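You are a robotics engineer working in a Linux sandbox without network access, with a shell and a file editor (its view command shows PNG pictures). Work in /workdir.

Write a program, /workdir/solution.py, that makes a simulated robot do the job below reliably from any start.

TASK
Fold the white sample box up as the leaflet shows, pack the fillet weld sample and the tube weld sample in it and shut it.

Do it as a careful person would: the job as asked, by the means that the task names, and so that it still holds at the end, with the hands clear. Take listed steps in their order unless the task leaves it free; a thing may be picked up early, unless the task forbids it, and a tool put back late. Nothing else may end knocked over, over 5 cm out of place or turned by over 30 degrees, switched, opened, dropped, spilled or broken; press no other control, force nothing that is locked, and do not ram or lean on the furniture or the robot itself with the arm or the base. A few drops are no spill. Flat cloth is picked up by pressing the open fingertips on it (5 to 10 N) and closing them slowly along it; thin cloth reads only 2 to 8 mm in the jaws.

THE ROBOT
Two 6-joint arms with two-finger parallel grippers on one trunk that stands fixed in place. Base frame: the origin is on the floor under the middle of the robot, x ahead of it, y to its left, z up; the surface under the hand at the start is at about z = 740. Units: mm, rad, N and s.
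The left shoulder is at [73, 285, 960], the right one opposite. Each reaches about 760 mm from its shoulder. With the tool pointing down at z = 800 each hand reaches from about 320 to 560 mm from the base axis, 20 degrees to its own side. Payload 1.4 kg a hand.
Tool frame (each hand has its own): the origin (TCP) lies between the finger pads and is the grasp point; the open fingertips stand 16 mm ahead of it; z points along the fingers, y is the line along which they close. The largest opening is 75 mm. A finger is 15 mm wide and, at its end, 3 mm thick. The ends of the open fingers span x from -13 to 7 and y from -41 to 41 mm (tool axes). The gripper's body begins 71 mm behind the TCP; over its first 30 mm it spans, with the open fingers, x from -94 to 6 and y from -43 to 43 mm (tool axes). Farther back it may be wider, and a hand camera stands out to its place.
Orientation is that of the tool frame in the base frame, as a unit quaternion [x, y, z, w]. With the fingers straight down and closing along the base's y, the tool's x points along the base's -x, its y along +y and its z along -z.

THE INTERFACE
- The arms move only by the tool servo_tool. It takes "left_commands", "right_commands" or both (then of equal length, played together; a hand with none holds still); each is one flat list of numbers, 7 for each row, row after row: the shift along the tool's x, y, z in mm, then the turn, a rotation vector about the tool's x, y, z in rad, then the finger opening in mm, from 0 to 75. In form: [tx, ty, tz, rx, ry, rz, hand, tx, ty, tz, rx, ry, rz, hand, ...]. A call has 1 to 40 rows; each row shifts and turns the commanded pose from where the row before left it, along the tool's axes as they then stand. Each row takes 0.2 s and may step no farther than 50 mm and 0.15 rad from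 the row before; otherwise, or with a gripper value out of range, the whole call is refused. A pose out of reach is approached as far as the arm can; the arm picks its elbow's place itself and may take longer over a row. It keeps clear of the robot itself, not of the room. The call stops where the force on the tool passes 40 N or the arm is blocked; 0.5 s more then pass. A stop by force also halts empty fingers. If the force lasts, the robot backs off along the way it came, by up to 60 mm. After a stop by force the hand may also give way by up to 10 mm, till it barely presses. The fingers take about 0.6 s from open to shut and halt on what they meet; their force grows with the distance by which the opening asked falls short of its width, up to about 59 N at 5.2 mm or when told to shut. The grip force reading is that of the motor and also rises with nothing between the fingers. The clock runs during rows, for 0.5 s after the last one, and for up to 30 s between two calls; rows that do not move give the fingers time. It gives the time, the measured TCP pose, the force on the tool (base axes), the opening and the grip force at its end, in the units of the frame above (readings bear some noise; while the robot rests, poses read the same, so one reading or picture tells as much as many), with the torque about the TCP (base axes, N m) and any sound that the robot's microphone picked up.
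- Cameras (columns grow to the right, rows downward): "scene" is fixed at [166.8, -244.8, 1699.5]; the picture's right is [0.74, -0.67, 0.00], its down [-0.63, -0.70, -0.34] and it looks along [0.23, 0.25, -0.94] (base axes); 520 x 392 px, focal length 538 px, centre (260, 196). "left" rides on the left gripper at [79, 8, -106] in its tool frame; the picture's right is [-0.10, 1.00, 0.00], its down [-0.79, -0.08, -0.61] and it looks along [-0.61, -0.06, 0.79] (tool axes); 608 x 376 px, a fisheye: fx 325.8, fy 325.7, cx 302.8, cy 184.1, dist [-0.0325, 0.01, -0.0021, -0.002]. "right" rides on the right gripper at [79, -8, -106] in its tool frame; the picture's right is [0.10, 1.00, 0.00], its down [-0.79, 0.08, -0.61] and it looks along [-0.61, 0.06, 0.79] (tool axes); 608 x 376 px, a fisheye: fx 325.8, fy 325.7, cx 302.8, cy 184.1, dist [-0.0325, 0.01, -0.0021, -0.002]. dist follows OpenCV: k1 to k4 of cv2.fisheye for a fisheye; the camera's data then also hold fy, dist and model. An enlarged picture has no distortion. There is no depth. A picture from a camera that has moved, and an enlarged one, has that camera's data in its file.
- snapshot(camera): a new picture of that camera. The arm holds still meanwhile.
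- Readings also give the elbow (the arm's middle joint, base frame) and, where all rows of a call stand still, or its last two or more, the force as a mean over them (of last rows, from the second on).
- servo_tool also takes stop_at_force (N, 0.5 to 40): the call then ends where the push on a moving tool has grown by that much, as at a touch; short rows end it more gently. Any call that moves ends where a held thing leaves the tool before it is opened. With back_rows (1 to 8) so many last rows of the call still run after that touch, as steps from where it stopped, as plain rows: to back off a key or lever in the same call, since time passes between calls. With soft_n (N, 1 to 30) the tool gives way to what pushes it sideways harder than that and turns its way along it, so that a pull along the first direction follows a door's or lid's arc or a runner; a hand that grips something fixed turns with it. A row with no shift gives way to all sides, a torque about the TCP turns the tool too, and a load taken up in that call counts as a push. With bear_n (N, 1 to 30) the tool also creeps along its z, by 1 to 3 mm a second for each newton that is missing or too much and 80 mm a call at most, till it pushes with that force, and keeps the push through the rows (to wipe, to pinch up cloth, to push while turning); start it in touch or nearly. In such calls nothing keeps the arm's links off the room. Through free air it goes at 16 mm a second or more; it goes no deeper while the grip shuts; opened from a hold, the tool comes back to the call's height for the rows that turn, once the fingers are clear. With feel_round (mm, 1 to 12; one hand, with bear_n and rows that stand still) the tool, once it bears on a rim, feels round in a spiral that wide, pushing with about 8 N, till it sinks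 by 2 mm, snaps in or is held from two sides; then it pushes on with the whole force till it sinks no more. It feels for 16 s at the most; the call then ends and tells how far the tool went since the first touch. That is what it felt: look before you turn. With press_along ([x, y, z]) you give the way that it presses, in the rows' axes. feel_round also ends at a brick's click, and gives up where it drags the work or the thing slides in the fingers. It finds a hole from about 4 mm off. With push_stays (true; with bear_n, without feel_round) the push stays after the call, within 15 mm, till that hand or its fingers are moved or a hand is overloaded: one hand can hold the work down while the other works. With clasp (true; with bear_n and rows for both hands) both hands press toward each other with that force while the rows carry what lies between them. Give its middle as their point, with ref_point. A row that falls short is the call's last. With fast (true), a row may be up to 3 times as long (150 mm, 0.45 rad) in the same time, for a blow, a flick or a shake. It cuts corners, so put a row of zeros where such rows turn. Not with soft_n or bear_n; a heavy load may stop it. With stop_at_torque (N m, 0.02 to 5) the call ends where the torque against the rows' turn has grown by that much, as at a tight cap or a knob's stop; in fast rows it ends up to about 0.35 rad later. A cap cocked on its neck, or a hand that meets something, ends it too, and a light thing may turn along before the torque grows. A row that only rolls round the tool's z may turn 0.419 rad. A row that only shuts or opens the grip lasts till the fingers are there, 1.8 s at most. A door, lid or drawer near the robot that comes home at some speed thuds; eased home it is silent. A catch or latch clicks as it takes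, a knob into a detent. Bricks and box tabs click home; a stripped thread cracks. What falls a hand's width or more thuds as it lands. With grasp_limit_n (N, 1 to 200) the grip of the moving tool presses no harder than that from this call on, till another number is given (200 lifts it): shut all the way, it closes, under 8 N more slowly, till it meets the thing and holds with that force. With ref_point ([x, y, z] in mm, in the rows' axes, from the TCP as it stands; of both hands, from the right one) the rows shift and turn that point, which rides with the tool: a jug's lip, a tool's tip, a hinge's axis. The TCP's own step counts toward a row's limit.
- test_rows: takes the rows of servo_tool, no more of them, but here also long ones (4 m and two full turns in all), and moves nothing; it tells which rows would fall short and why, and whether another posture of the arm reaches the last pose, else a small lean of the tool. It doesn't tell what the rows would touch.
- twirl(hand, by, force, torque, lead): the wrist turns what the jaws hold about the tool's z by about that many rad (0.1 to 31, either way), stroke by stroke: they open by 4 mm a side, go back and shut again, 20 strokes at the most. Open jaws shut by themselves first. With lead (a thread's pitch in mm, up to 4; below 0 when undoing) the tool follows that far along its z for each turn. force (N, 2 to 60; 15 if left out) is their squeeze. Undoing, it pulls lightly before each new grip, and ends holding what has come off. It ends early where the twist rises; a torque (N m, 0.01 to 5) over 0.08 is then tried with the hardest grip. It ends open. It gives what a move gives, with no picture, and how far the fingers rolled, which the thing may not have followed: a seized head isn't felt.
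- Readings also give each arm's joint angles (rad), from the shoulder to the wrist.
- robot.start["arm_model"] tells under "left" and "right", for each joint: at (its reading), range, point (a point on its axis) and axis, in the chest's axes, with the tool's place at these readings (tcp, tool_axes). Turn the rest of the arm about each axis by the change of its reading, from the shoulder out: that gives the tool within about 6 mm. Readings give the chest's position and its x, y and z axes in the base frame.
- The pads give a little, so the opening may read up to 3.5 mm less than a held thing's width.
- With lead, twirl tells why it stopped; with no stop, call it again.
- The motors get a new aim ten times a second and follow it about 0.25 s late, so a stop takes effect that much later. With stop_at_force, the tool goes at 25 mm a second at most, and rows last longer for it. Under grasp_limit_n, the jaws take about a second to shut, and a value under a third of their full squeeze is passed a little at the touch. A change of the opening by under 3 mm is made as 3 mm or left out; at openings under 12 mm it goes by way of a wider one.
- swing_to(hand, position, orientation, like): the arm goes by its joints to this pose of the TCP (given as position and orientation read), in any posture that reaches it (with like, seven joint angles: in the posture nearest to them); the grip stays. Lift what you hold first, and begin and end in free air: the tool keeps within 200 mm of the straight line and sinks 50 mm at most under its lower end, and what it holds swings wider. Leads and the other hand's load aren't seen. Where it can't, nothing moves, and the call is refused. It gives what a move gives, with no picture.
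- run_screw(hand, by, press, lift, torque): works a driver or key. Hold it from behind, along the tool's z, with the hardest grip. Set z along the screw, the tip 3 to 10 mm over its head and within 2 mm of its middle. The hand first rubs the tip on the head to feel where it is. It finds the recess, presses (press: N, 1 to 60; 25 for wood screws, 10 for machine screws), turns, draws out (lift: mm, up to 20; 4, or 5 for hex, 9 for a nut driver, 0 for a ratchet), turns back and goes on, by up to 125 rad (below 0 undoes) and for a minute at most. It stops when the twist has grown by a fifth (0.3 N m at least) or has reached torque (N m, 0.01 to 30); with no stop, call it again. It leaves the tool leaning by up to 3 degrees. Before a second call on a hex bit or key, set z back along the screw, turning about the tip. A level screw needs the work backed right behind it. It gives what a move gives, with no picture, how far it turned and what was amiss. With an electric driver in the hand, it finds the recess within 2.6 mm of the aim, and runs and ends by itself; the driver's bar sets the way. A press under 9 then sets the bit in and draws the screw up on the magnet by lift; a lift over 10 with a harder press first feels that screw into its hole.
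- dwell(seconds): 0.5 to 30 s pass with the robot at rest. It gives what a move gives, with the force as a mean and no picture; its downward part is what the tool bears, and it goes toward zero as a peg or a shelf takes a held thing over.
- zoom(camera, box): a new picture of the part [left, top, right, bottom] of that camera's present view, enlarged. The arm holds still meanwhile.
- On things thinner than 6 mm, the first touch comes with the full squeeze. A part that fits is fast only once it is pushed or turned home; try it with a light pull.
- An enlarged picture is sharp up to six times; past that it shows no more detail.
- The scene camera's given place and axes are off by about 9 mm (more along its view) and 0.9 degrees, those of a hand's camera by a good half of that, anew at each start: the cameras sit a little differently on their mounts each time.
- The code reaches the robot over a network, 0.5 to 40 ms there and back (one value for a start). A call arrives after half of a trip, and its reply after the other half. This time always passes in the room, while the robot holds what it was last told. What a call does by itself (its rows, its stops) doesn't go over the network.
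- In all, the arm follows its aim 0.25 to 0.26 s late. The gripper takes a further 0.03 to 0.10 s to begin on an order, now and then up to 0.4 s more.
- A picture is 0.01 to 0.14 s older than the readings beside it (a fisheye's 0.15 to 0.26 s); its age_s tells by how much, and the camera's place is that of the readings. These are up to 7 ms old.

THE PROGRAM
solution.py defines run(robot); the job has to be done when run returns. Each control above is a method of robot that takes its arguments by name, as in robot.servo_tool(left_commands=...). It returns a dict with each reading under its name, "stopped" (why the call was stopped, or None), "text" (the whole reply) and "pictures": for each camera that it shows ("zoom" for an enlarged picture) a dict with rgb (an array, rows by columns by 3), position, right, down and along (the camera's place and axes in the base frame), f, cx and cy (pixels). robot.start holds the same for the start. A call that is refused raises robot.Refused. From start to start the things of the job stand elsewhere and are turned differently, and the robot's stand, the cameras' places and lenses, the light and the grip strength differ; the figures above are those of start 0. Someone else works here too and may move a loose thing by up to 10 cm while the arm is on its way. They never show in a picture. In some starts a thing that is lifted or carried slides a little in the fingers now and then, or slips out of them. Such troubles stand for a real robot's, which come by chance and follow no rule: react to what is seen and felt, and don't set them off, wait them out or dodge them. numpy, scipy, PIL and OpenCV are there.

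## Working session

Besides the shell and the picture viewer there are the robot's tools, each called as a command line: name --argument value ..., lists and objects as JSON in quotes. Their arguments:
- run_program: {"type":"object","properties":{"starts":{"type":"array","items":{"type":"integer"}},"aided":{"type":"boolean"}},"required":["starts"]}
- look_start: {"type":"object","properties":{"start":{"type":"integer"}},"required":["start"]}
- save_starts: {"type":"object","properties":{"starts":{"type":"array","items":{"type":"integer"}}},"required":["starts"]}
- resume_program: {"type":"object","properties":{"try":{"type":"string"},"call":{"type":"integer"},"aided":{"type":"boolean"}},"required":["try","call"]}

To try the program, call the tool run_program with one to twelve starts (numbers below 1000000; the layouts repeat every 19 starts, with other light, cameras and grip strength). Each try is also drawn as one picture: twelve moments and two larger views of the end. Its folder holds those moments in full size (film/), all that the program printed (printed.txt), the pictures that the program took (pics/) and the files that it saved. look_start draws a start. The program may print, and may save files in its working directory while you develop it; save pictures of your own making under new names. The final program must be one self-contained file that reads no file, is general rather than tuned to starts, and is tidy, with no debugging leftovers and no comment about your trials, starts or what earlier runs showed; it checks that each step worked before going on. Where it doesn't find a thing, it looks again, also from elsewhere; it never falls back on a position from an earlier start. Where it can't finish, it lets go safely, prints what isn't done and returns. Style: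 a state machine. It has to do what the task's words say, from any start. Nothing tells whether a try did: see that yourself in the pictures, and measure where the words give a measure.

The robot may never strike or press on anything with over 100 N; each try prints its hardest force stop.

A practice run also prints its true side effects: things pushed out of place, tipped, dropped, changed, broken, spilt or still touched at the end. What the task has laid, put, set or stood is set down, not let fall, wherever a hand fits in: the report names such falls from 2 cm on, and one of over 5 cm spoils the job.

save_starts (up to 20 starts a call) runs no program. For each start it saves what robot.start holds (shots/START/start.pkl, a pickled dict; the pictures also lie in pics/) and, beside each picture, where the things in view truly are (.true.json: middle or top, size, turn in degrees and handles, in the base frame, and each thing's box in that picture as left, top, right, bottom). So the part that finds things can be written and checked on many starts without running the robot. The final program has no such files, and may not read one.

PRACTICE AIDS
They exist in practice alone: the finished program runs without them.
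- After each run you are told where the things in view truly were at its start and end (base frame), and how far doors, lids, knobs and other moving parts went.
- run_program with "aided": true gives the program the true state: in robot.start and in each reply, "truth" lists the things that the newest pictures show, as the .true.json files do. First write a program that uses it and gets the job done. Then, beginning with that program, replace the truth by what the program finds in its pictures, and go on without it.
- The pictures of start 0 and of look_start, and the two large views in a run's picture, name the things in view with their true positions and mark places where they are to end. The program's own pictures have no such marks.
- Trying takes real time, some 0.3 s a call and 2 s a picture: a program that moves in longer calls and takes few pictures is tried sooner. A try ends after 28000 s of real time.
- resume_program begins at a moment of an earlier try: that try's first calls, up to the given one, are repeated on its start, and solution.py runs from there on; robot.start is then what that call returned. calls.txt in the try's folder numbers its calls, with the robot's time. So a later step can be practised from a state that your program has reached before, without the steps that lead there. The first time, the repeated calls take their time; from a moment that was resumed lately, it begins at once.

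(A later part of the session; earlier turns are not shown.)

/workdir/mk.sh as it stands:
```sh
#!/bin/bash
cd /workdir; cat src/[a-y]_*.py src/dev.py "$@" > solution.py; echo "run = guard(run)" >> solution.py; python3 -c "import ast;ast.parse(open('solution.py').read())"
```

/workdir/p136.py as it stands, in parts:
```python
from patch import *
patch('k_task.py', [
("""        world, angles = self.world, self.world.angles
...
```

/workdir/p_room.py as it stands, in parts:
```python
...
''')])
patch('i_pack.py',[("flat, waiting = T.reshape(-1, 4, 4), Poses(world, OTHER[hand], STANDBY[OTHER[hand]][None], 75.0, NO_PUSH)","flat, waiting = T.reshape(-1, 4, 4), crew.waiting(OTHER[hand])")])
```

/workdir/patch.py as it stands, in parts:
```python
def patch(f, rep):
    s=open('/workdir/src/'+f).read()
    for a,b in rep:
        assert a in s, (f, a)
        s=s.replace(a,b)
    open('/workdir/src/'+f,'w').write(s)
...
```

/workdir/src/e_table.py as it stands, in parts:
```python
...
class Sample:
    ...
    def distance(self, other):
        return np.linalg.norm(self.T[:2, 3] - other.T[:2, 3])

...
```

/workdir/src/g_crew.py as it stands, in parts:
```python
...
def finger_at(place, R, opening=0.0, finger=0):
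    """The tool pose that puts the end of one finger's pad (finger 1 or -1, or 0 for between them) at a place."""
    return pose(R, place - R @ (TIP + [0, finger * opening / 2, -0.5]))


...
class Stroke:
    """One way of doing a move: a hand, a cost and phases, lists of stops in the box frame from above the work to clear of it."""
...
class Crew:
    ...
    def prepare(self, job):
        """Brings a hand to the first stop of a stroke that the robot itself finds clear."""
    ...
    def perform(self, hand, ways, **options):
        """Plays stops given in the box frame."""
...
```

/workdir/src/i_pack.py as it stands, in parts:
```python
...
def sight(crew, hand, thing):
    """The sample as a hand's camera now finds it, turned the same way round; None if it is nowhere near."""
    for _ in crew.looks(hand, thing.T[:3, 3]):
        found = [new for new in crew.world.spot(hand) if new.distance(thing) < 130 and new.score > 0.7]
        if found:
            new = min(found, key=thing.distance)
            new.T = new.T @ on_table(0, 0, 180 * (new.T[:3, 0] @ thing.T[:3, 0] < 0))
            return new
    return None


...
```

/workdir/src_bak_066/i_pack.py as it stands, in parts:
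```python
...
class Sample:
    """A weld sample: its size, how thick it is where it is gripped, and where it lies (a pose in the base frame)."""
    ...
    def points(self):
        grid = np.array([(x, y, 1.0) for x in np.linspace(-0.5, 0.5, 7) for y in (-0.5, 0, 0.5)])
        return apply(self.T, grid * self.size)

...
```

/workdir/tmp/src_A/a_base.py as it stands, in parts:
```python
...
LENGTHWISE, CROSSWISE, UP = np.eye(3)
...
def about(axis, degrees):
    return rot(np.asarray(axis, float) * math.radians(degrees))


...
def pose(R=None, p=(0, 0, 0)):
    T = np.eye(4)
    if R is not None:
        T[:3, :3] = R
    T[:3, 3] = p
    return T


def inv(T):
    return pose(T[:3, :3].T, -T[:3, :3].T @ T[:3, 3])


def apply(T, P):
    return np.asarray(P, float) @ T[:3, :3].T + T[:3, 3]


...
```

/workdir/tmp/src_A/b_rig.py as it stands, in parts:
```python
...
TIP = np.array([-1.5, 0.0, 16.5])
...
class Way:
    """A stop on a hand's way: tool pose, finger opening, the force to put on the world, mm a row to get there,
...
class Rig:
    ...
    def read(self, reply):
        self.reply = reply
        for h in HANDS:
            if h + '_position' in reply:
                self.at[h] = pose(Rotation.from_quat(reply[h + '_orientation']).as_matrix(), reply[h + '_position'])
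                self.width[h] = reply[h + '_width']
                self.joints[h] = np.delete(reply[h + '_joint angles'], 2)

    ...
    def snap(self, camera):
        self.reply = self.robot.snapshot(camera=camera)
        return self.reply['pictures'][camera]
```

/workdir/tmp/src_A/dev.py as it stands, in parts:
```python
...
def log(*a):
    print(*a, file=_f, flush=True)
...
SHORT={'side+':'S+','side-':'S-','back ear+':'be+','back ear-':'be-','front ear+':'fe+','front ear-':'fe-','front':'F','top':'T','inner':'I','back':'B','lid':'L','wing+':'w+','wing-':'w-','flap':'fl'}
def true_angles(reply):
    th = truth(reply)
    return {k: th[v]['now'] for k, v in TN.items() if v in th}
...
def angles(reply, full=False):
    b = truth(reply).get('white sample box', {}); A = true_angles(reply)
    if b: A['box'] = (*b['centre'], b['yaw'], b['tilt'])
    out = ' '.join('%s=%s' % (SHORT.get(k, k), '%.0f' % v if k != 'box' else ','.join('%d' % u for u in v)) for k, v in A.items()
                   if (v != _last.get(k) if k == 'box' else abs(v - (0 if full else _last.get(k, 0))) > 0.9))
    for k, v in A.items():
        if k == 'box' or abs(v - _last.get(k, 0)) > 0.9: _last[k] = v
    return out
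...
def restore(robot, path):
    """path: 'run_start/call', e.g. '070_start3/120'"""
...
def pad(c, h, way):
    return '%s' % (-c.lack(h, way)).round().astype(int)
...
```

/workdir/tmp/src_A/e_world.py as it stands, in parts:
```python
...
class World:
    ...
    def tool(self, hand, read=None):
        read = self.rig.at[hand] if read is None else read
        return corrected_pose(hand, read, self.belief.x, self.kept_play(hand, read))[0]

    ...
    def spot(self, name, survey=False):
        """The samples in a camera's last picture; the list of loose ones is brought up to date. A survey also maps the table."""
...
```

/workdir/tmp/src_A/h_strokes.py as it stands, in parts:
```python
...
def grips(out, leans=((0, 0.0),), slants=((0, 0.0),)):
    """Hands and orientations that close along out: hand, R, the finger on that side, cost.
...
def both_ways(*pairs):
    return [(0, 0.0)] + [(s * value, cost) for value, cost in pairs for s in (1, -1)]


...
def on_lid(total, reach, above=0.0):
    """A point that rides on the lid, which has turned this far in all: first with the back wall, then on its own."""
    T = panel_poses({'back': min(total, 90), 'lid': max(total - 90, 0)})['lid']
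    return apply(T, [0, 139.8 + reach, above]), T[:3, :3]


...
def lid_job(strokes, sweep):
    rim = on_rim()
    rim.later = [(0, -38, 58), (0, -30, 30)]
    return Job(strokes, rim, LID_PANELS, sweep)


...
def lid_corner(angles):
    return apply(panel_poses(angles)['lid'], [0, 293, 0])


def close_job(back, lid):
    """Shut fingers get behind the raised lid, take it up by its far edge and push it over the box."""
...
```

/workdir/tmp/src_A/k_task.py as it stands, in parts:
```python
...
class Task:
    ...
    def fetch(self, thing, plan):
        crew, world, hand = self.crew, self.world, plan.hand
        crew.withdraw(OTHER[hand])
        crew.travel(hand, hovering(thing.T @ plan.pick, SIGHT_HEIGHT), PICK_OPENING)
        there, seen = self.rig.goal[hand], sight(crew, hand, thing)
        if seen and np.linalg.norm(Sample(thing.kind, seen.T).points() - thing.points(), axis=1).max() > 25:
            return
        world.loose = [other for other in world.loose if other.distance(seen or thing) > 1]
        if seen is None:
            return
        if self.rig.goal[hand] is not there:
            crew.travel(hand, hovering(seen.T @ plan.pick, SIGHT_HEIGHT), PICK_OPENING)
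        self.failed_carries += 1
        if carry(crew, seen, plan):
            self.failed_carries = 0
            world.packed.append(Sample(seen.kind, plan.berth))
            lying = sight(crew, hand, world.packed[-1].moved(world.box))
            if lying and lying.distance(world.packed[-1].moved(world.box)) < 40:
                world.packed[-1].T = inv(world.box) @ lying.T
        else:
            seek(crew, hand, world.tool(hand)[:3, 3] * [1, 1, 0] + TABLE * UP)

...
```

```bash
cd /workdir && for d in runs/1[2-5][0-9]_start*; do f=$d/log.txt; [ -f $f ] || continue; a=$(grep -v '  look' $f | sed -n '/STATE.*raise_lid/,$p' | awk '/^   top/ && !t {t=$0} /^  = / && !e {e=$0} /^   \. / && e && !p {p=$0} END {print t " ||" e " ||" p}' | sed 's/felt \[[^]]*\]//; s/be[+-]=[0-9]* //g; s/fe[+-]=[0-9]* //g; s/box=[-0-9,]*//g; s/  */ /g; s/w 0 miss//; s/S[+-]=[0-9]* //g; s/[TIF]=[0-9]* //g' | cut -c1-170); [ ${#a} -gt 30 ] && echo "${d#runs/} $a"; done
```

```text
121_start54  top [-1 -6 -7] L=35 || = L=12 | est B=4 L=14 || . l tip [ -5.6 4.3 126.3]  [6 3 1] | B=90 L=49
121_start55  top [-1 -6 -1] L=1 || = | est || . l tip [ -1.6 5.4 133.9]  [ 1 2 -6] | B=90 L=45
121_start56  top [ 0 -3 -4] L=19 || = L=5 | est B=10 L=5 || . l tip [ -1.6 6.1 129.6]  [ 2 2 -2] | B=90 L=47 
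121_start57  top [ 1 -4 -6] L=26 || = L=8 | est B=3 L=14 || . l tip [ -3.4 3.1 128.9]  [ 3 5 -1] | B=90 L=49
121_start58  top [ 0 -1 -6] L=20 || = L=5 | est B=9 L=5 || . l tip [ -1.3 6.8 130.3]  [ 1 1 -3] | B=90 L=44
121_start59  top [ 0 -6 -6] L=33 || = L=11 | est B=3 L=14 || . l tip [ -0.3 3. 129.1]  [ 0 5 -2] | B=90 L=49
121_start60  top [-1 -4 -5] L=25 || = L=7 | est B=5 L=11 || . l tip [ -3.5 3.5 130. ]  [ 3 4 -2] | B=90 L=48
121_start61  top [-4 -2 -5] L=28 || = L=9 | est B=4 L=13 || . l tip [ -1.6 5.4 129.5]  [ 2 2 -2] | B=90 L=48
126_start71  top [-4 -1 0] L=14 || = L=-0 fl=75 | est B=9 L=3 || . l tip [ -3. 6.9 130.9]  [ 3 1 -3] | B=90 L=43
135_start72  top [-1 -4 -5] L=34 || = L=12 | est B=3 L=14 || . l tip [ -1.5 4.3 127.8]  [1 3 0] | B=90 L=48 
135_start73  top [ 0 -4 -2] L=14 || = L=-1 | est B=9 L=3 || . l tip [ 1.9 4. 132.1]  [-2 4 -4] | B=90 L=48
135_start74  top [ 0 -4 -6] L=25 || = B=8 L=8 | est B=7 L=9 || . l tip [ -2.4 5.1 130.6]  [ 2 3 -3] | B=90 L=47 
135_start75  top [ 0 -3 -5] L=24 || = L=7 | est B=9 L=6 || . l tip [ -2.8 4.6 128.8]  [ 3 3 -1] | B=90 L=49
135_start76  top [ 2 -3 -3] L=21 || = B=9 L=6 | est B=4 L=14 || . l tip [ 0.4 3.9 132.3]  [ 0 4 -5] | B=90 L=48
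135_start77  top [-2 -3 -7] L=27 || = B=7 L=8 | est L=18 || . l tip [ -3. 3.9 125.2]  [3 4 2] | B=90 L=50
135_start78  top [-3 -4 -5] L=30 || = L=10 | est B=4 L=13 || . l tip [ -2.1 4.3 129.9]  [ 2 3 -2] | B=90 L=48
135_start79  top [-1 -3 -2] L=16 || = L=3 | est B=10 L=3 || . l tip [ -1.2 6. 134.7]  [ 1 1 -7] | B=90 L=45
135_start80  top [-3 -3 -5] L=27 || = L=8 | est B=6 L=11 || . l tip [ -4.2 5.3 129.7]  [ 4 2 -2] | B=90 L=48
135_start81  top [ -3 -6 -11] L=42 || = L=15 | est L=16 || . l tip [ -2.7 3.4 120.7]  [3 4 7] | B=89 L=54 
136_start82  top [-5 -5 -6] L=18 || = L=4 | est B=8 L=7 || . l tip [ -0.5 4.7 131.8]  [ 1 3 -4] | B=90 L=47
136_start83  top [-1 -3 -4] L=23 || = L=6 | est B=5 L=12 || . l tip [ -3.7 7.3 126.6]  [4 0 1] | B=90 L=49
136_start84  top [-2 -3 -7] L=33 || = B=5 L=11 | est B=3 L=14 || . l tip [ 1.8 4.4 130.2]  [-2 3 -3] | B=90 L=48
136_start85  top [-3 -3 -6] L=28 || = B=7 L=9 | est B=7 L=9 || . l tip [ -1.2 5.4 129.7]  [ 1 2 -2] | B=90 L=46
136_start86  top [-2 -4 -2] L=14 || = L=-0 | est B=9 L=3 || . l tip [ -1.4 5.3 131. ]  [ 1 2 -3] | B=90 L=47
136_start87  top [-3 -4 -3] L=27 || = L=9 | est B=7 L=10 || . l tip [ -2.5 5. 135.3]  [ 2 2 -8] | B=90 L=46
136_start88  top [ -4 -3 -10] B=23 L=36 || = B=5 L=12 | est B=4 L=14 || . l tip [ -3.7 6.1 119.3]  [4 2 8] | B=90 L=52
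136_start89  top [-1 -3 -3] L=30 || = L=10 | est B=5 L=13 || . l tip [ 0.3 6. 129.6]  [ 0 2 -2] | B=90 L=49
136_start90  top [-2 -4 -2] L=31 fl=74 || = L=11 fl=73 | est B=3 L=14 || . l tip [ -1.6 2.8 131.6]  [ 2 5 -4] | B=90 L=48
136_start91  top [-2 -4 -3] L=24 || = B=8 L=7 | est B=7 L=10 || . l tip [ -2.3 4.6 134. ]  [ 2 3 -6] | B=90 L=46 
140_start90  top [-6 -3 -6] L=25 fl=74 || = L=8 | est B=6 L=10 ||
143_start90  top [-5 0 -8] L=30 || = L=10 | est B=3 L=14 ||
144_start90  top [-1 -1 -5] L=28 || = B=6 L=8 fl=73 | est B=15 L=-3 ||
148_start100  top [-1 -4 -3] L=22 || = L=6 | est B=4 L=12 || . l tip [ -2.4 4.6 132.6]  [ 2 3 -5] | B=90 L=47 
148_start101  top [ 3 -4 -4] L=13 || = L=-1 | est B=10 || . l tip [ -0.6 4.4 130.4]  [ 1 3 -3] | B=90 L=47 
148_start92  top [-2 -5 -4] L=25 || = L=8 | est B=7 L=10 || . l tip [ -1.5 2.8 130.6]  [ 1 5 -3] | B=90 L=48 
148_start93  top [ 1 -3 -4] L=17 || = L=4 | est B=11 L=3 || . l tip [ 0.4 5.5 132.4]  [ 0 2 -5] | B=90 L=45
148_start94  top [-3 -6 -3] L=5 || = | est L=5 || . l tip [ -1.9 4.2 133.1]  [ 2 3 -5] | B=90 L=45
148_start95  top [ 0 -3 -4] L=23 || = L=7 | est B=2 L=15 || . l tip [ -2.4 4.6 131.4]  [ 2 3 -4] | B=90 L=47
148_start96  top [-1 -3 -4] L=20 || = L=6 | est B=3 L=14 || . l tip [ -0.2 4.3 134.3]  [ 0 3 -7] | B=90 L=44
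148_start97  top [-2 -3 -7] L=27 || = B=7 L=8 | est B=3 L=15 || . l tip [ -1.9 5.9 129.4]  [ 2 2 -2] | B=90 L=47
148_start98  top [-4 -4 -6] L=32 || = L=10 | est B=5 L=12 || . l tip [ -1.3 6.8 130.6]  [ 1 1 -3] | B=90 L=46
148_start99  top [-5 -1 -5] L=19 || = L=5 | est B=10 || . l tip [ -2.5 6.2 129. ]  [ 2 1 -1] | B=90 L=50
151_start103  top [-2 -7 -2] L=0 || = | est ||
152_start103  top [-2 -5 -5] L=29 || = L=9 | est B=11 || . l tip [ -4.1 5.9 130.5]  [ 4 2 -3] | B=90 L=50 
152_start112  top [-3 -8 -9] L=47 || = L=18 | est L=19 || . l tip [ 0.4 -1.2 117.7]  [ 0 9 10] | L=101 w+=110 w-=106 
152_start113  top [ 0 -3 -7] L=30 || = L=10 | est B=5 L=12 || . l tip [ -0.9 5.7 126.4]  [1 2 1] | B=90 L=49
152_start114  top [ 1 -4 -3] L=19 fl=86 || = L=7 fl=74 | est L=9 || . l tip [ -4.9 8.4 125.8]  [ 5 -1 2] | B=90 L=50
152_start115  top [ 2 -3 -6] L=29 || = L=10 | est B=5 L=12 || . l tip [ 4.7 5. 133.6]  [-5 2 -6] | B=90 L=44
152_start116  top [-2 -3 -5] L=26 || = L=8 | est B=5 L=11 || . l tip [ -0.9 5.3 130.2]  [ 1 2 -3] | B=90 L=48
152_start117  top [-3 -5 -5] L=34 || = L=11 | est B=5 L=13 || . l tip [ -1.4 3.3 132.4]  [ 1 4 -5] | B=90 L=47
152_start118  top [-2 -4 -2] L=24 || = L=8 | est B=6 L=11 || . l tip [ -1.4 3.6 135.3]  [ 1 4 -8] | B=90 L=46
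152_start119  top [-1 -5 -6] L=32 || = L=10 | est B=5 L=13 || . l tip [ -2.2 3.3 128. ]  [2 4 0] | B=90 L=50
152_start120  top [-2 -5 -9] L=38 || = L=14 | est B=4 L=14 || . l tip [ -2.2 3.3 129.5]  [ 2 4 -2] | B=90 L=49
152_start122  top [-1 -2 -4] L=20 || = L=5 | est B=10 L=5 || . l tip [ -0.2 5.1 135.6]  [ 0 2 -8] | B=90 L=44
```

```bash
cd /workdir && cat > exp42.py <<'EOF'


def show(c, hand, way):
    w, rig = c.world, c.rig
    rig.snap('scene'); A = true_angles(rig.reply); rig.snap('right'); A.update(true_angles(rig.reply))
    if 'back' not in A: rig.snap('left'); A.update(true_angles(rig.reply))
    log(apply(inv(w.box) @ w.tool(hand), TIP).round().astype(int), 'off', pad(c, hand, way), ' '.join('%s=%.0f' % (SHORT[k], A[k]) for k in ('back', 'lid', 'back ear+', 'wing+', 'flap') if k in A))


def run(robot):
    task, c, w, rig = restore(robot, '152_start112/633')
    rig.read(robot.start)
    stroke = c.prepare(close_job(w.angles['back'], w.angles['lid']))
    hand = stroke.hand
    up = stroke.phases[0]
    R = up[0].T[:3, :3]
    def behind(total, reach, force, pace=12.0):
        place, axes = on_lid(total, reach, -4.5)
        return Way(finger_at(place, R), 0.0, force * axes[:, 2], pace)
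    c.perform(hand, up[:8]); show(c, hand, up[7])
    for stop in ((62, 100, 1.2), (60, 70, 1.5), (57, 45, 2.0), (68, 52, 2.2), (80, 60, 2.2), (95, 72, 2.2), (110, 84, 2.0), (125, 94, 1.8), (140, 100, 1.6)):
        way = behind(*stop); c.perform(hand, [way]); show(c, hand, way)
EOF
./mk.sh exp42.py
```

```text
(no output)
```

resume_program --try "runs/152_start112" --call 633 --aided true

```text
start 112: the program ran to its end; ended at 1152 s after 34 calls; force stops 0; side effects: sample box front is still touched; sample box roll is still touched; sample box lid is still touched; picture: runs/154_start112/film.png
truly, at the start (base frame, mm): white sample box middle [407.0, 29.0, 741.0], turned -34.0 degrees; fillet weld sample middle [578.0, -155.0, 749.0], turned 5.0 degrees; white sample box inside top [408.0, 31.0, 743.0], turned -34.0 degrees; tube weld sample middle [533.0, -257.0, 751.0], turned -30.0 degrees; white sample box inner wall middle [309.0, -116.0, 741.0], turned to -0.0 degrees (shut 90.0, open 0.0); white sample box wall top middle [327.0, -89.0, 741.0], turned to -0.0 degrees (shut 90.0, open 0.0); white sample box right front ear middle [434.0, -119.0, 741.0], turned to -0.0 degrees (shut 90.0, open 0.0); large ball finial middle [446.0, 520.0, 766.0], turned -90.0 degrees; white sample box front wall middle [345.0, -63.0, 741.0], turned to -0.0 degrees (shut 90.0, open 0.0); large ball finial middle [446.0, 590.0, 766.0], turned -90.0 degrees; white sample box left front ear middle [259.0, -1.0, 741.0], turned to -0.0 degrees (shut 90.0, open 0.0); white sample box left lid wing middle [451.0, 264.0, 741.0], turned to 0.0 degrees (shut 90.0, open 0.0); small ball finial middle [516.0, 520.0, 760.0], turned -90.0 degrees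; white sample box right side middle [495.0, -30.0, 741.0], turned to -0.0 degrees (shut 90.0, open 0.0); white sample box left back ear middle [379.0, 178.0, 741.0], turned to 0.0 degrees (shut 90.0, open 0.0); small ball finial middle [516.0, 590.0, 760.0], turned -90.0 degrees
truly, at the end (base frame, mm): white sample box middle [391.0, -134.0, 741.0], turned -2.0 degrees; fillet weld sample middle [379.0, -162.0, 752.0], turned -2.0 degrees; white sample box inside top [391.0, -133.0, 743.0], turned -2.0 degrees; tube weld sample middle [384.0, -114.0, 754.0], turned 8.0 degrees; white sample box wall top middle [388.0, -212.0, 800.0], turned to 88.2 degrees (shut 90.0, open 0.0); white sample box lid middle [392.0, -102.0, 836.0], turned to 75.9 degrees (shut 90.0, open 0.0); white sample box front wall middle [388.0, -216.0, 771.0], turned to 90.4 degrees (shut 90.0, open 0.0); white sample box inner wall middle [388.0, -208.0, 771.0], turned to 91.1 degrees (shut 90.0, open 0.0); white sample box lid flap middle [389.0, -184.0, 857.0], turned to 78.2 degrees (shut 90.0, open 0.0); white sample box left front ear middle [341.0, -211.0, 771.0], turned to 90.0 degrees (shut 90.0, open 0.0); white sample box right lid wing middle [456.0, -118.0, 820.0], turned to 108.1 degrees (shut 90.0, open 0.0); white sample box left lid wing middle [326.0, -114.0, 820.0], turned to 105.9 degrees (shut 90.0, open 0.0); white sample box back wall middle [394.0, -44.0, 769.0], turned to 73.2 degrees (shut 90.0, open 0.0); white sample box right back ear middle [461.0, -87.0, 770.0], turned to 165.5 degrees (shut 90.0, open 0.0); white sample box left back ear middle [323.0, -82.0, 771.0], turned to 164.9 degrees (shut 90.0, open 0.0); white sample box right side middle [467.0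, -137.0, 771.0], turned to 91.3 degrees (shut 90.0, open 0.0)
truly, parts that move: white sample box inner wall turns from 90 (shut) to 0 (open) degrees: -0 at the start, -0 to 91.1 on the way, 91.1 at the end; white sample box wall top turns from 90 (shut) to 0 (open) degrees: -0 at the start, -0 to 88.2 on the way, 88.2 at the end; white sample box right front ear turns from 90 (shut) to 0 (open) degrees: -0 at the start, -0 to -0 on the way, -0 at the end; white sample box front wall turns from 90 (shut) to 0 (open) degrees: -0 at the start, -0 to 90.4 on the way, 90.4 at the end; white sample box left front ear turns from 90 (shut) to 0 (open) degrees: -0 at the start, -0 to 90 on the way, 90 at the end; white sample box left lid wing turns from 90 (shut) to 0 (open) degrees: 0 at the start, 0 to 106 on the way, 105.9 at the end; white sample box right side turns from 90 (shut) to 0 (open) degrees: -0 at the start, -0 to 91.3 on the way, 91.3 at the end; white sample box left back ear turns from 90 (shut) to 0 (open) degrees: 0 at the start, 0 to 164.9 on the way, 164.9 at the end
```

```bash
cd /workdir; cat runs/154*/log.txt | grep -v '  look' | cut -c1-200 | head -30
```

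```text
 job 637 l z[ 0 -7 -7] x[-10   0   0] hold [  0 -78] z[ 0  5 -8] 
[  0 169 162] off [ 0 -4 -6] B=26 L=50 w+=91 fl=78
[  0 156 134] off [ 0 -3 -5] B=23 L=57 w+=91 fl=78
[ -1 145 107] off [-1 -4 -3] B=23 L=61 w+=91 fl=78
[  1 137  85] off [ 1 -4  0] B=24 L=66 be+=92 w+=91 fl=78
[ -1 119 101] off [-1 -7  0] B=26 L=77 be+=92 w+=91 fl=78
[  4 107 114] off [ 4  1 -3] B=26 L=82 be+=93 w+=91 fl=78
[  6  82 127] off [ 6  3 -5] B=41 L=77 be+=127 w+=101 fl=78
[  4  58 129] off [  4   1 -11] B=54 L=73 be+=141 w+=108 fl=78
[  2  30 128] off [  2  -1 -11] B=67 L=70 be+=159 w+=108 fl=78
[  0   7 115] off [  0  -1 -12] B=73 L=76 be+=166 w+=108 fl=78
```

```bash
cd /workdir && cp -r src tmp/src_B && sed -n '/^def gripper_hulls/,/^def arm_hulls/p' src/*.py | head -30; grep -n 'BALLS\|SPHERES' src/f_plan.py | head; cat > exp42.py <<'EOF'


def show(c, hand, way):
    w, rig = c.world, c.rig
    rig.snap('scene'); A = true_angles(rig.reply); rig.snap('right'); A.update(true_angles(rig.reply))
    if 'back' not in A: rig.snap('left'); A.update(true_angles(rig.reply))
    log(apply(inv(w.box) @ w.tool(hand), TIP).round().astype(int), 'off', pad(c, hand, way), ' '.join('%s=%.0f' % (SHORT[k], A[k]) for k in ('back', 'lid', 'back ear+', 'wing+', 'flap') if k in A))


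def close_job(back, lid):
    strokes = []
    corner = lid_corner({'back': back, 'lid': lid})
    start = math.degrees(math.atan2(corner[2], corner[1] - 81.5))
    for hand, R, finger, cost in grips(CROSSWISE, ((45, 0.0), (35, 0.5)), both_ways((14, 0.5), (28, 2.0))):
        def flattened(total):
            return about(LENGTHWISE, -np.interp(total, (20, 50, 70, 110), (0, 17, 17, 0))) @ R

        def under(total, inward, upward, off=(0, 0, 0), pace=12.0):
            place, axes = on_lid(total, 153.2)
            return Way(finger_at(place + off + flattened(total) @ [0, 9 * finger, 20], flattened(total)), 0.0, axes @ [0, -inward, upward], pace)

        def behind(total, reach, force, pace=12.0):
            place, axes = on_lid(total, reach, -4.5)
            return Way(finger_at(place, flattened(total)), 0.0, force * axes[:, 2], pace)

        up = [under(start, 0, 0, (0, 48, 50)), under(start, 0, 0, (0, 30, -2), 16), under(start, 0, 0, (0, 18, -4), 6),
              under(start, 0.8, 0.5, (0, 0, -4))]
        up += [under(a, np.interp(a, (15, 50), (0.8, 0)), 1.0) for a in np.linspace(start + 8, max(start + 12, 54), 4)]
        up += [behind(*stop) for stop in ((52, 90, 1.2), (50, 56, 1.8), (62, 52, 2.3), (76, 54, 2.3), (90, 62, 2.3), (108, 84, 2.0), (125, 100, 1.6), (140, 100, 1.6))]
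        home = [behind(174, 104, 2.5, 6), behind(181, 108, 2.5, 3)]
        strokes.append(Stroke(hand, cost, up, [behind(a, 100, 1.8, 4) for a in (154, 158, 163, 170)], home,
                              [behind(176, 108, 0, 6), Way(pose(p=60 * UP) @ home[-1].T, 0.0)]))
    return lid_job(strokes, [{'back': 90, 'lid': a} for a in (30, 50)])


def run(robot):
    task, c, w, rig = restore(robot, '152_start112/633')
    rig.read(robot.start)
    stroke = c.prepare(close_job(w.angles['back'], w.angles['lid']))
    hand = stroke.hand
    up = stroke.phases[0]
    c.perform(hand, up[:6]); show(c, hand, up[5])
    for way in up[6:]:
        c.perform(hand, [way]); show(c, hand, way)
EOF
./mk.sh exp42.py
```

```text
def gripper_hulls(opening):
    """Convex pieces that cover the fingers and the body, in the tool frame."""
    pieces = []
    for s in (1, -1):
        rings = [(16, -13, 7, 3.5), (-8, -24, 7, 9), (-62, -75, 7, 33)]
        corners = [[(x, s * (opening / 2 + y), z) for x in (lo, hi) for y in (0, thick)] for z, lo, hi, thick in rings]
        pieces += [corners[0] + corners[1], corners[1] + corners[2]]
    reach = max(45, opening / 2 + 36)
    pieces.append([(x, y, z) for x in (-94, 7) for y in (-reach, reach) for z in (-64, -100)])
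    return [np.array(p, float) for p in pieces]


def arm_hulls(hand, tool, opening):
6:FINGER_BALLS = np.array([(7, -9, 4, 5), (-4, 9, -3, 10), (0, 20, -58, 8), (-36, 16, -46, 9), (-58, 28, -78, 7)], float)
7:GRIPPER_BALLS = np.array([(x, s * y, z, r) for x, y, z, r in ((-15, 43, -94, 11), (-51, 33, -101, 8), (-98, 30, -74, 11))
10:WRIST_BALLS = np.array([(73, 0, 0, 36), (53, 0, -43, 30), (8, 0, -64, 50)], float)
12:RADII = np.concatenate([FINGER_BALLS[:, 3], FINGER_BALLS[:, 3], GRIPPER_BALLS[:, 3], WRIST_BALLS[:, 3],
14:PAST_FINGERS, WRIST_TO_ELBOW, TO_ELBOW = slice(2 * len(FINGER_BALLS), None), slice(-13, -3), slice(-3)
22:    local = np.concatenate([(FINGER_BALLS[:, :3] + shift) * [1, s, 1] for s in (1, -1)]
23:                           + [GRIPPER_BALLS[:, :3] * [1, SIDE[hand], 1] + 0 * shift], -2)
27:                           knuckle - WRIST_BALLS[:, :1] * ahead + WRIST_BALLS[:, 2:3] * (knuckle - wrist) / WRIST,
```

resume_program --try "runs/152_start112" --call 633 --aided true

```text
start 112: the program ran to its end; ended at 1152 s after 37 calls; force stops 0; side effects: sample box front is still touched; sample box roll is still touched; sample box lid is still touched; picture: runs/155_start112/film.png
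truly, at the start (base frame, mm): white sample box middle [407.0, 29.0, 741.0], turned -34.0 degrees; fillet weld sample middle [578.0, -155.0, 749.0], turned 5.0 degrees; white sample box inside top [408.0, 31.0, 743.0], turned -34.0 degrees; tube weld sample middle [533.0, -257.0, 751.0], turned -30.0 degrees; white sample box inner wall middle [309.0, -116.0, 741.0], turned to -0.0 degrees (shut 90.0, open 0.0); white sample box wall top middle [327.0, -89.0, 741.0], turned to -0.0 degrees (shut 90.0, open 0.0); white sample box right front ear middle [434.0, -119.0, 741.0], turned to -0.0 degrees (shut 90.0, open 0.0); large ball finial middle [446.0, 520.0, 766.0], turned -90.0 degrees; white sample box front wall middle [345.0, -63.0, 741.0], turned to -0.0 degrees (shut 90.0, open 0.0); large ball finial middle [446.0, 590.0, 766.0], turned -90.0 degrees; white sample box left front ear middle [259.0, -1.0, 741.0], turned to -0.0 degrees (shut 90.0, open 0.0); white sample box left lid wing middle [451.0, 264.0, 741.0], turned to 0.0 degrees (shut 90.0, open 0.0); small ball finial middle [516.0, 520.0, 760.0], turned -90.0 degrees; white sample box right side middle [495.0, -30.0, 741.0], turned to -0.0 degrees (shut 90.0, open 0.0); white sample box left back ear middle [379.0, 178.0, 741.0], turned to 0.0 degrees (shut 90.0, open 0.0); small ball finial middle [516.0, 590.0, 760.0], turned -90.0 degrees
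truly, at the end (base frame, mm): white sample box middle [391.0, -134.0, 741.0], turned -2.0 degrees; fillet weld sample middle [379.0, -162.0, 752.0], turned -2.0 degrees; white sample box inside top [391.0, -133.0, 743.0], turned -2.0 degrees; tube weld sample middle [384.0, -97.0, 754.0], turned -2.0 degrees; white sample box wall top middle [388.0, -212.0, 800.0], turned to 88.2 degrees (shut 90.0, open 0.0); white sample box lid middle [391.0, -116.0, 843.0], turned to 55.0 degrees (shut 90.0, open 0.0); white sample box inner wall middle [388.0, -208.0, 771.0], turned to 91.1 degrees (shut 90.0, open 0.0); white sample box lid flap middle [389.0, -197.0, 869.0], turned to 78.2 degrees (shut 90.0, open 0.0); white sample box left front ear middle [341.0, -211.0, 771.0], turned to 90.0 degrees (shut 90.0, open 0.0); white sample box left lid wing middle [319.0, -129.0, 826.0], turned to 90.1 degrees (shut 90.0, open 0.0); white sample box right lid wing middle [462.0, -134.0, 826.0], turned to 91.3 degrees (shut 90.0, open 0.0); white sample box back wall middle [394.0, -53.0, 771.0], turned to 90.5 degrees (shut 90.0, open 0.0); white sample box left side middle [314.0, -132.0, 771.0], turned to 89.3 degrees (shut 90.0, open 0.0); white sample box right side middle [467.0, -137.0, 771.0], turned to 91.3 degrees (shut 90.0, open 0.0); white sample box left back ear middle [346.0, -56.0, 771.0], turned to 92.5 degrees (shut 90.0, open 0.0); white sample box right back ear middle [440.0, -59.0, 770.0], turned to 92.5 degrees (shut 90.0, open 0.0)
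truly, parts that move: white sample box inner wall turns from 90 (shut) to 0 (open) degrees: -0 at the start, -0 to 91.1 on the way, 91.1 at the end; white sample box wall top turns from 90 (shut) to 0 (open) degrees: -0 at the start, -0 to 88.2 on the way, 88.2 at the end; white sample box right front ear turns from 90 (shut) to 0 (open) degrees: -0 at the start, -0 to -0 on the way, -0 at the end; white sample box front wall turns from 90 (shut) to 0 (open) degrees: -0 at the start, -0 to 90.4 on the way, 90.4 at the end; white sample box left front ear turns from 90 (shut) to 0 (open) degrees: -0 at the start, -0 to 90 on the way, 90 at the end; white sample box left lid wing turns from 90 (shut) to 0 (open) degrees: 0 at the start, 0 to 90.1 on the way, 90.1 at the end; white sample box right side turns from 90 (shut) to 0 (open) degrees: -0 at the start, -0 to 91.3 on the way, 91.3 at the end; white sample box left back ear turns from 90 (shut) to 0 (open) degrees: 0 at the start, 0 to 92.5 on the way, 92.5 at the end
```

```bash
cd /workdir; cat runs/155*/log.txt | grep -v '  look' | cut -c1-200 | head -30
```

```text
 job 637 l z[ 0 -7 -7] x[-10   0   0] hold [  0 -78] z[ 0  5 -8] 
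[  1 244  91] off [ 1 -5 -5] B=7 L=32 w+=91 fl=78
[  1 219 119] off [ 1 -4 -9] B=12 L=41 w+=91 fl=78
[ -2 190 147] off [-2 -2 -8] B=19 L=49 w+=91 fl=78
[  0 173 112] off [ 0 -3 -4] B=18 L=51 w+=91 fl=78
[  0 154  84] off [ 0 -4 -2] B=21 L=55 be+=92 w+=91 fl=78
[ -1 133  93] off [-1 -4 -4] B=34 L=55 be+=92 w+=91 fl=78
[  1 104 110] off [ 1 -8  1] B=50 L=55 be+=92 w+=91 fl=78
[ -1  79 116] off [-1 -7 -6] B=64 L=52 be+=92 w+=91 fl=78
[ -1  53 134] off [-1 -7 -6] B=73 L=49 be+=92 w+=91 fl=78
[ -1  23 134] off [ -1  -4 -10] B=84 L=49 w+=91 fl=78
[ -1   3 117] off [ -1  -5 -10] B=90 L=55 be+=92 w+=91 fl=78
```

```bash
cd /workdir && cat off.py t77.py patch.py; grep -v '  look' runs/152_start121/log.txt | sed -n '/STATE.*pack/,$p' | cut -c1-160 | head -12; grep -A12 'STATE 451' runs/152_start121/log.txt | cut -c1-200
```

```text
import sys,glob
src=''.join(open(f).read() for f in sorted(glob.glob('/workdir/src/[a-y]_*.py')))+open('/workdir/src/dev.py').read().replace("open('log.txt', 'w')","sys.stdout")
exec(src)
class Fake:
    start={}; Refused=Exception
    def test_rows(self,**k): return {'text':'', 'stopped':None}
task,c,w,rig=restore(Fake(),sys.argv[1])
rig.could_play=lambda *a,**k: True
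print('box',w.belief.x[BOX]*[1,1,57.3], {k:round(v) for k,v in w.angles.items() if abs(v)>3})
print('loose',[(s.kind.name,s.T[:2,3].round()) for s in w.loose])
print('walls',w.table.walls)
print('tools',{h:w.tool(h)[:3,3] for h in HANDS})

def draw(w,path='/workdir/tmp/a.png'):
    t=w.table; S=0.8
    px=lambda P:np.stack([(645-P[...,1])*S,(865-P[...,0])*S],-1).round().astype(np.int32)
    img=np.zeros(t.top.shape+(3,),np.uint8); img[t.top>0]=(60,110,150); img[t.taken>0]=(30,30,200)
    img=cv2.resize(img[::-1,::-1],None,fx=10*S,fy=10*S,interpolation=cv2.INTER_NEAREST)
    for p in w.clutter: cv2.circle(img,tuple(map(int,px(p))),2,(0,int(min(255,p[2]-740)),255),-1)
    frames=panel_poses(w.angles)
    for k,n in enumerate(NAMES):
        o=apply(w.box@frames[n],np.column_stack([OUTLINES[k],np.zeros(len(OUTLINES[k]))])); cv2.polylines(img,[px(o)],True,(255,255,255))
    cost=w.slide_cost(PLACES); ok=np.isfinite(cost)
    for p in PLACES[ok]: cv2.line(img,tuple(map(int,px(p))),tuple(map(int,px(p[:2]+12*np.array([math.sin(p[2]),-math.cos(p[2])])))),(0,255,0))
    cv2.imwrite(path,img)
draw(w)
exec(open('off.py').read())
import time
c.hold=None
def best(job,label):
    home=w.belief.x[BOX].copy(); t=time.time()
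    cost=c.choose(job)[0]; p=c.better_place(job,cost); c2=cost
    if p is not None:
        w.belief.x[BOX]=p; c2=c.choose(job)[0]
    print('  %-14s here %.0f  -> %s %.0f (%.0fs)'%(label,cost,None if p is None else (p*[1,1,57.3]).round(),c2,time.time()-t),flush=True)
    w.belief.x[BOX]=home
def seta(**k):
    for n,v in k.items(): w.belief.x[3+CREASES.index(n.replace('_',' ').replace('P','+').replace('M','-'))]=v
x0=w.belief.x.copy(); loose=list(w.loose)
for name,L in (('ghost',loose),('real',[loose[0],loose[2]]),('none',[])):
    w.belief.x[:]=x0; w.loose=L; print(name)
    best(FRONT_EARS[0].turn_job(w.angles),'turn fe+'); seta(front_earP=60)
    best(FRONT_EARS[0].squash_job(w.angles),'squash fe+'); seta(front_earP=93)
    best(FRONT_EARS[1].turn_job(w.angles),'turn fe-'); seta(front_earM=60)
    best(FRONT_EARS[1].squash_job(w.angles),'squash fe-'); seta(front_earM=93)
    best(FRONT.lift_job(),'lift front'); seta(front=40)
    best(roll_job(40,0),'roll')
def patch(f, rep):
    s=open('/workdir/src/'+f).read()
    for a,b in rep:
        assert a in s, (f, a)
        s=s.replace(a,b)
    open('/workdir/src/'+f,'w').write(s)
def between(f, a, b, new):
    s=open('/workdir/src/'+f).read(); i=s.index(a); j=s.index(b,i) if b else len(s)
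    open('/workdir/src/'+f,'w').write(s[:i]+new+s[j:])
STATE 451 t807 cpu96 pack
STATE 456 t816 cpu98 pack
STATE 459 t824 cpu101 pack
STATE 462 t828 cpu103 pack
STATE 465 t832 cpu105 pack
STATE 468 t835 cpu108 pack
STATE 471 t839 cpu110 pack
STATE 474 t843 cpu113 pack
STATE 477 t846 cpu115 pack
STATE 480 t850 cpu118 pack
STATE 483 t853 cpu120 pack
STATE 486 t857 cpu123 pack
STATE 451 t807 cpu96 pack
  look 456 r FAIL err [3 8 2] 
  look   spot  tub/tub [10  7] 1 fil/fil [11  4] 1 | loose 3
STATE 456 t816 cpu98 pack
  look 459 r 0.52/92 err [3 3 1] 
  look   spot  tub/tub [ 7 13] 2 | loose 3
STATE 459 t824 cpu101 pack
  look 462 r 0.53/93 err [3 3 1] 
  look   spot  tub/tub [ 7 13] 2 | loose 3
STATE 462 t828 cpu103 pack
  look 465 r FAIL err [3 3 1] 
  look   spot  tub/tub [8 9] 1 | loose 3
STATE 465 t832 cpu105 pack
```

```bash
cd /workdir && cat > p_stale.py <<'EOF'
from patch import *
patch('k_task.py', [("""        if seen and np.linalg.norm(Sample(thing.kind, seen.T).points() - thing.points(), axis=1).max() > 25:
            return
        world.loose = [other for other in world.loose if other.distance(seen or thing) > 1]
        if seen is None:
            return
""", """        moved = seen is None or np.linalg.norm(Sample(thing.kind, seen.T).points() - thing.points(), axis=1).max() > 25
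        world.loose = [other for other in world.loose if other is not (thing if moved else seen)]
        if moved:
            return
""")])
patch('i_pack.py', [("""        found = [new for new in crew.world.spot(hand) if new.distance(thing) < 130 and new.score > 0.7]
""", """        found = [new for new in crew.world.spot(hand)
                 if new.distance(thing) < (130 if new.kind is thing.kind else 40) and new.score > 0.7]
""")])
EOF
python3 p_stale.py; grep -v '   \. \|   & ' runs/152_start112/log.txt | sed -n '/STATE 663/,$p' | cut -c1-190 | tail -42; sed -n '/^class Sample/,/^def /p' src/*.py | head -50
```

```text
  look 770 r 0.72/188 err [2 6 0] be+-10 be--10 
  look 775 r 0.58/252 err [5 5 0] be+-10 be--10 
  -> L=53 box=378,-10,741,14,0
  look 778 r 0.88/124 err [3 3 0] be+-10 be--10 
  look 783 l 0.88/97 err [1 4 0] be+-10 be--10 
 job 784 l z[-4 -3 -9] x[-1  9 -3] hold [-25 -78] z[ 3  5 -8] 
STATE 785 t1389 cpu219 shut_lid
  look 788 l 0.65/128 err [ 3 -1  1] be+-10 be--10 fl? 
  look 791 l 0.83/196 err [6 0 1] be+-10 be--10 fl+3 
 job 794 l z[-2 -6 -8] x[-10   1   2] hold [-25 -78] z[ 3  5 -8] 
  look 817 s FAIL err [6 0 1] be+-10 be--10 w+-3 fl+21 B? L? 
  look 818 l 0.80/162 err [1 9 1] be+-10 be--10 B+11 w+-3 fl+21 L? 
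  look 821 l 0.50/207 err [ 2 11  1] be+-10 be--10 B+11 L-12 w+-3 fl+20 
  = B=3 L=52 fl=67 | est B=14 L=40
  look 822 l 0.51/208 err [ 2 11  1] be+-10 be--10 B+10 L-12 w+-3 fl+19 
  =  | est fl=86
STATE 822 t1450 cpu223 shut_lid
  look 827 r 0.97/99 err [3 7 1] be+-10 be--10 B+10 L-13 w+-3 fl+19 
  look 832 l 0.66/99 err [3 6 0] be+-10 be--10 B+3 w+-3 fl+19 
 job 833 l z[ 2 -6 -8] x[-10  -1  -2] hold [  0 -78] z[ 0  5 -8] 
  look 856 s FAIL err [3 6 0] be+-10 be--10 w+-3 fl+27 B? L? 
  look 857 l 0.80/185 err [3 6 1] be+-10 be--10 B+13 w+-3 fl+27 L? 
  look 860 l 0.51/204 err [ 1 12  0] be+-10 be--10 B+13 L-17 w+-4 fl+27 
  = B=4 L=52 fl=61 | est B=17 L=35
  look 861 l 0.52/206 err [ 2 12  0] be+-10 be--10 B+13 L-17 w+-3 fl+25 
  =  | est 
STATE 861 t1516 cpu228 shut_lid
  look 866 r 0.97/99 err [3 7 1] be+-10 be--10 B+13 L-18 w+-3 fl+25 
  look 871 l 0.71/131 err [3 7 1] be+-10 be--10 L-3 w+-3 fl? 
  look 874 l 0.54/194 err [3 6 1] be+-10 be--10 B+3 fl? 
  look 877 l 0.57/170 err [0 4 3] be+-10 be--10 B+3 w+-3 fl+24 
  look 880 l 0.72/142 err [3 4 1] be+-10 be--10 w+-3 fl+24 
 job 881 l z[-2 -7 -7] x[-10   2   2] hold [  0 -78] z[ 0  5 -8] 
  look 917 s FAIL err [  6 -13  -1] be+-10 be--10 w+-3 fl+10 B? L? 
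  look 918 l 0.78/28 err [  7 -12   1] be+-10 be--10 w+-3 fl+10 B? L? 
  look 921 l 0.57/91 err [  8 -14  -1] be+-10 be--10 w+-3 fl-7 B? L? 
  look 924 l 0.63/172 err [ 7 -5 -1] be+-10 be--10 B+83 L+15 w+-3 fl+6 
  = B=8 box=372,7,741,18,0 | est B=91 L=88
STATE 924 t1624 cpu236 check_lid
  look 927 l 0.68/136 err [ 6 -3  0] be+-10 be--10 B+83 L+14 w+-3 fl+6 
  look 930 l 0.63/134 err [ 6 -2  0] be+-10 be--10 B+83 L+14 w+-3 fl+6 
END t1633 cpu238 None be+=103 be-=104 F=90 T=86 I=93 B=7 L=61 w+=91 w-=90 fl=76
class Sample:
    """A weld sample that was seen, with its pose and how well its shape fitted."""

    def __init__(self, kind, T, score=0.0):
        self.kind, self.T, self.score = kind, T, score

    def moved(self, T):
        return Sample(self.kind, T @ self.T)

    def points(self):
        return apply(self.T, np.array([(x, y, 1.0) for x in np.linspace(-0.5, 0.5, 7) for y in (-0.5, 0, 0.5)]) * self.kind.size)

    def distance(self, other):
        return np.linalg.norm(self.T[:2, 3] - other.T[:2, 3])

    def distance_seen(self, other, eye):
        """How far apart the lines of sight through two samples' faces meet the table."""
        rays = [apply(thing.T, thing.kind.faces[0].mean(0)) - eye for thing in (self, other)]
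        return (eye[2] - TABLE) * np.linalg.norm(rays[0] / rays[0][2] - rays[1] / rays[1][2])


def steel_evidence(view, card):
```

```bash
cd /workdir && sed -n '/^def steel_evidence/,/^def /p' src/*.py; sed -n '/^class View/,/^class /p' src/d_fit.py | head -50; cat pv.py; ls runs/152_start112/d9*.pkl
```

```text
def steel_evidence(view, card):
    """Above zero where a picture is as blue as the samples' upper faces, which are bluer than card."""
    on_card = (cv2.dilate(card, np.ones((7, 7))) > 0) & (view.usable > 0)
    card_tone = np.percentile(view.pale[on_card], 65) if on_card.any() else 0.0
    return np.clip((view.pale - np.where(on_card, max(card_tone, 0.4) + 0.1, 0.24)) / 0.08, -1, 1)


def spot_samples(view, C, card, steel):
class View:
    """A picture made ready for fitting; read is the tool's pose by the readings, for a hand's camera.

    Pale is how much bluer than the table's wood a pixel is: card is, in shadow too, and its cut edges are not."""

    def __init__(self, name, cam, read=None):
        self.name, self.cam, self.read = name, cam, read
        red, green, blue = np.log(cv2.GaussianBlur(cam.rgb.astype(np.float32), (0, 0), 1.0) + 6).transpose(2, 0, 1)
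        brownish = np.abs(green - red - 0.38 * (blue - red)) < 0.08
        woody = brownish & (red > math.log(45)) & (np.abs(blue - red - WOOD_TONE) < 0.2)
        tone, bright = WOOD_TONE, math.log(120)
        if woody.sum() > 500:
            tone, bright = np.median((blue - red)[woody]), np.median(red[woody])
        self.pale, self.light = blue - red - np.float32(tone), red - np.float32(bright)
        self.wood = brownish & (np.abs(self.pale + 0.05) < 0.2)
        self.usable = None


def box_pose(x):
    return pose(rot([0, 0, x[2]]), [x[0], x[1], TABLE])


class Edges:
from viz import *
import time
class FR: pass
def set_state(w, d):
    d = copy.deepcopy(d); w.belief.__dict__.update(d.pop('belief')); w.table.__dict__.update(d.pop('table', {}))
    for k in ('loose', 'packed'): d[k] = [Sample(KINDS[i], *T) for i, *T in d[k]]
    w.__dict__.update(d)
def load(f):
    d = pickle.load(open(glob.glob(f if f[0]=='/' else '/workdir/runs/'+f)[0], 'rb')); rig = FR(); rig.at, rig.width = d['at'], d['width']; rig.snap = lambda n: d['pic']
    w = World(rig); set_state(w, d['state'])
    return d, w
def overlay(w, v, x, s=1):
    e = Edges(v, w.camera(v, x)[0], x[:17]); h = e.hits(1.5) / e.weight
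    im = cv2.resize(np.clip(v.cam.rgb * (190 / np.percentile(v.cam.rgb, 97)), 0, 255).astype(np.uint8), None, fx=s, fy=s)
    for p, k in zip(e.uv, h): cv2.circle(im, tuple(int(u) for u in (p + .5) * s), 1, (0, 255, 0) if k > 0.5 else (255, 0, 0), -1)
    return im
def show(files, cols=3, s=1, scale=1):
    ims = []
    for f in files:
        d, w = load(f); w.look(d['cam']); ims.append(overlay(w, w.views[d['cam']], w.belief.x, s))
    sheet(ims, cols, scale=scale, labels=[f.split('/')[-1][:5] for f in files])
runs/152_start112/d917_scene.pkl
runs/152_start112/d918_left.pkl
runs/152_start112/d921_left.pkl
runs/152_start112/d924_left.pkl
runs/152_start112/d927_left.pkl
runs/152_start112/d930_left.pkl
```

```bash
cd /workdir && head -20 viz.py; for d in runs/1[345][0-9]_start*; do grep -A3 'STATE.*check_lid' $d/log.txt 2>/dev/null | grep -o 'look [0-9]* [lr]' | while read a n h; do ls $d/d$(printf %03d $n)_*.pkl; done; done > tmp/checks.txt; wc -l tmp/checks.txt; cat > t78.py <<'EOF'
from pv import *
files = [l.strip() for l in open('tmp/checks.txt')]
pick = [f for f in files if 'start112' in f] + files[:4]
show(['/workdir/' + f for f in pick], 3, 1, 0.75)
EOF
python3 t78.py; ls -t tmp/*.png | head -1
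```

```text
import sys,pickle,glob,re
src=''.join(open(f).read() for f in sorted(glob.glob('/workdir/src/[a-y]_*.py')))
exec(compile(src,'lib','exec'))
np.set_printoptions(precision=1,suppress=True,linewidth=200)
TN={'side+':'right side','side-':'left side','back ear+':'right back ear','back ear-':'left back ear','front ear+':'right front ear','front ear-':'left front ear','front':'front wall','top':'wall top','inner':'inner wall','back':'back wall','lid':'lid','wing+':'right lid wing','wing-':'left lid wing','flap':'lid flap'}
def tstate(th):
    b=th['white sample box']
    return pose(rot([0,0,math.radians(b['yaw'])]),[*b['centre'][:2],740]),{k:th[v]['now'] for k,v in TN.items() if v in th}
def draw(cam,CB,ang,img=None,col=(0,255,0),s=1):
    """CB: box -> camera"""
    if img is None: img=cv2.resize(cam.rgb,None,fx=s,fy=s,interpolation=cv2.INTER_CUBIC)
    for n,T in panel_poses(ang).items():
        o=np.array(PANELS[n][3]);M=CB@T
        z=1.5*np.sign(inv(M)[2,3])
        pts=np.concatenate([np.linspace(o[i],o[(i+1)%len(o)],12) for i in range(len(o))])
        P=apply(M,np.c_[pts,np.full(len(pts),z)])
        uv=(cam.pixels(P)+.5)*s-.5
        if (P[:,2]>-20).all(): cv2.polylines(img,[np.round(uv*16).astype(np.int32)],True,col,1,cv2.LINE_AA,4)
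    return img
def sheet(ims,cols,out='/workdir/tmp/a.png',scale=1,labels=None):
92 tmp/checks.txt
tmp/a.png
```

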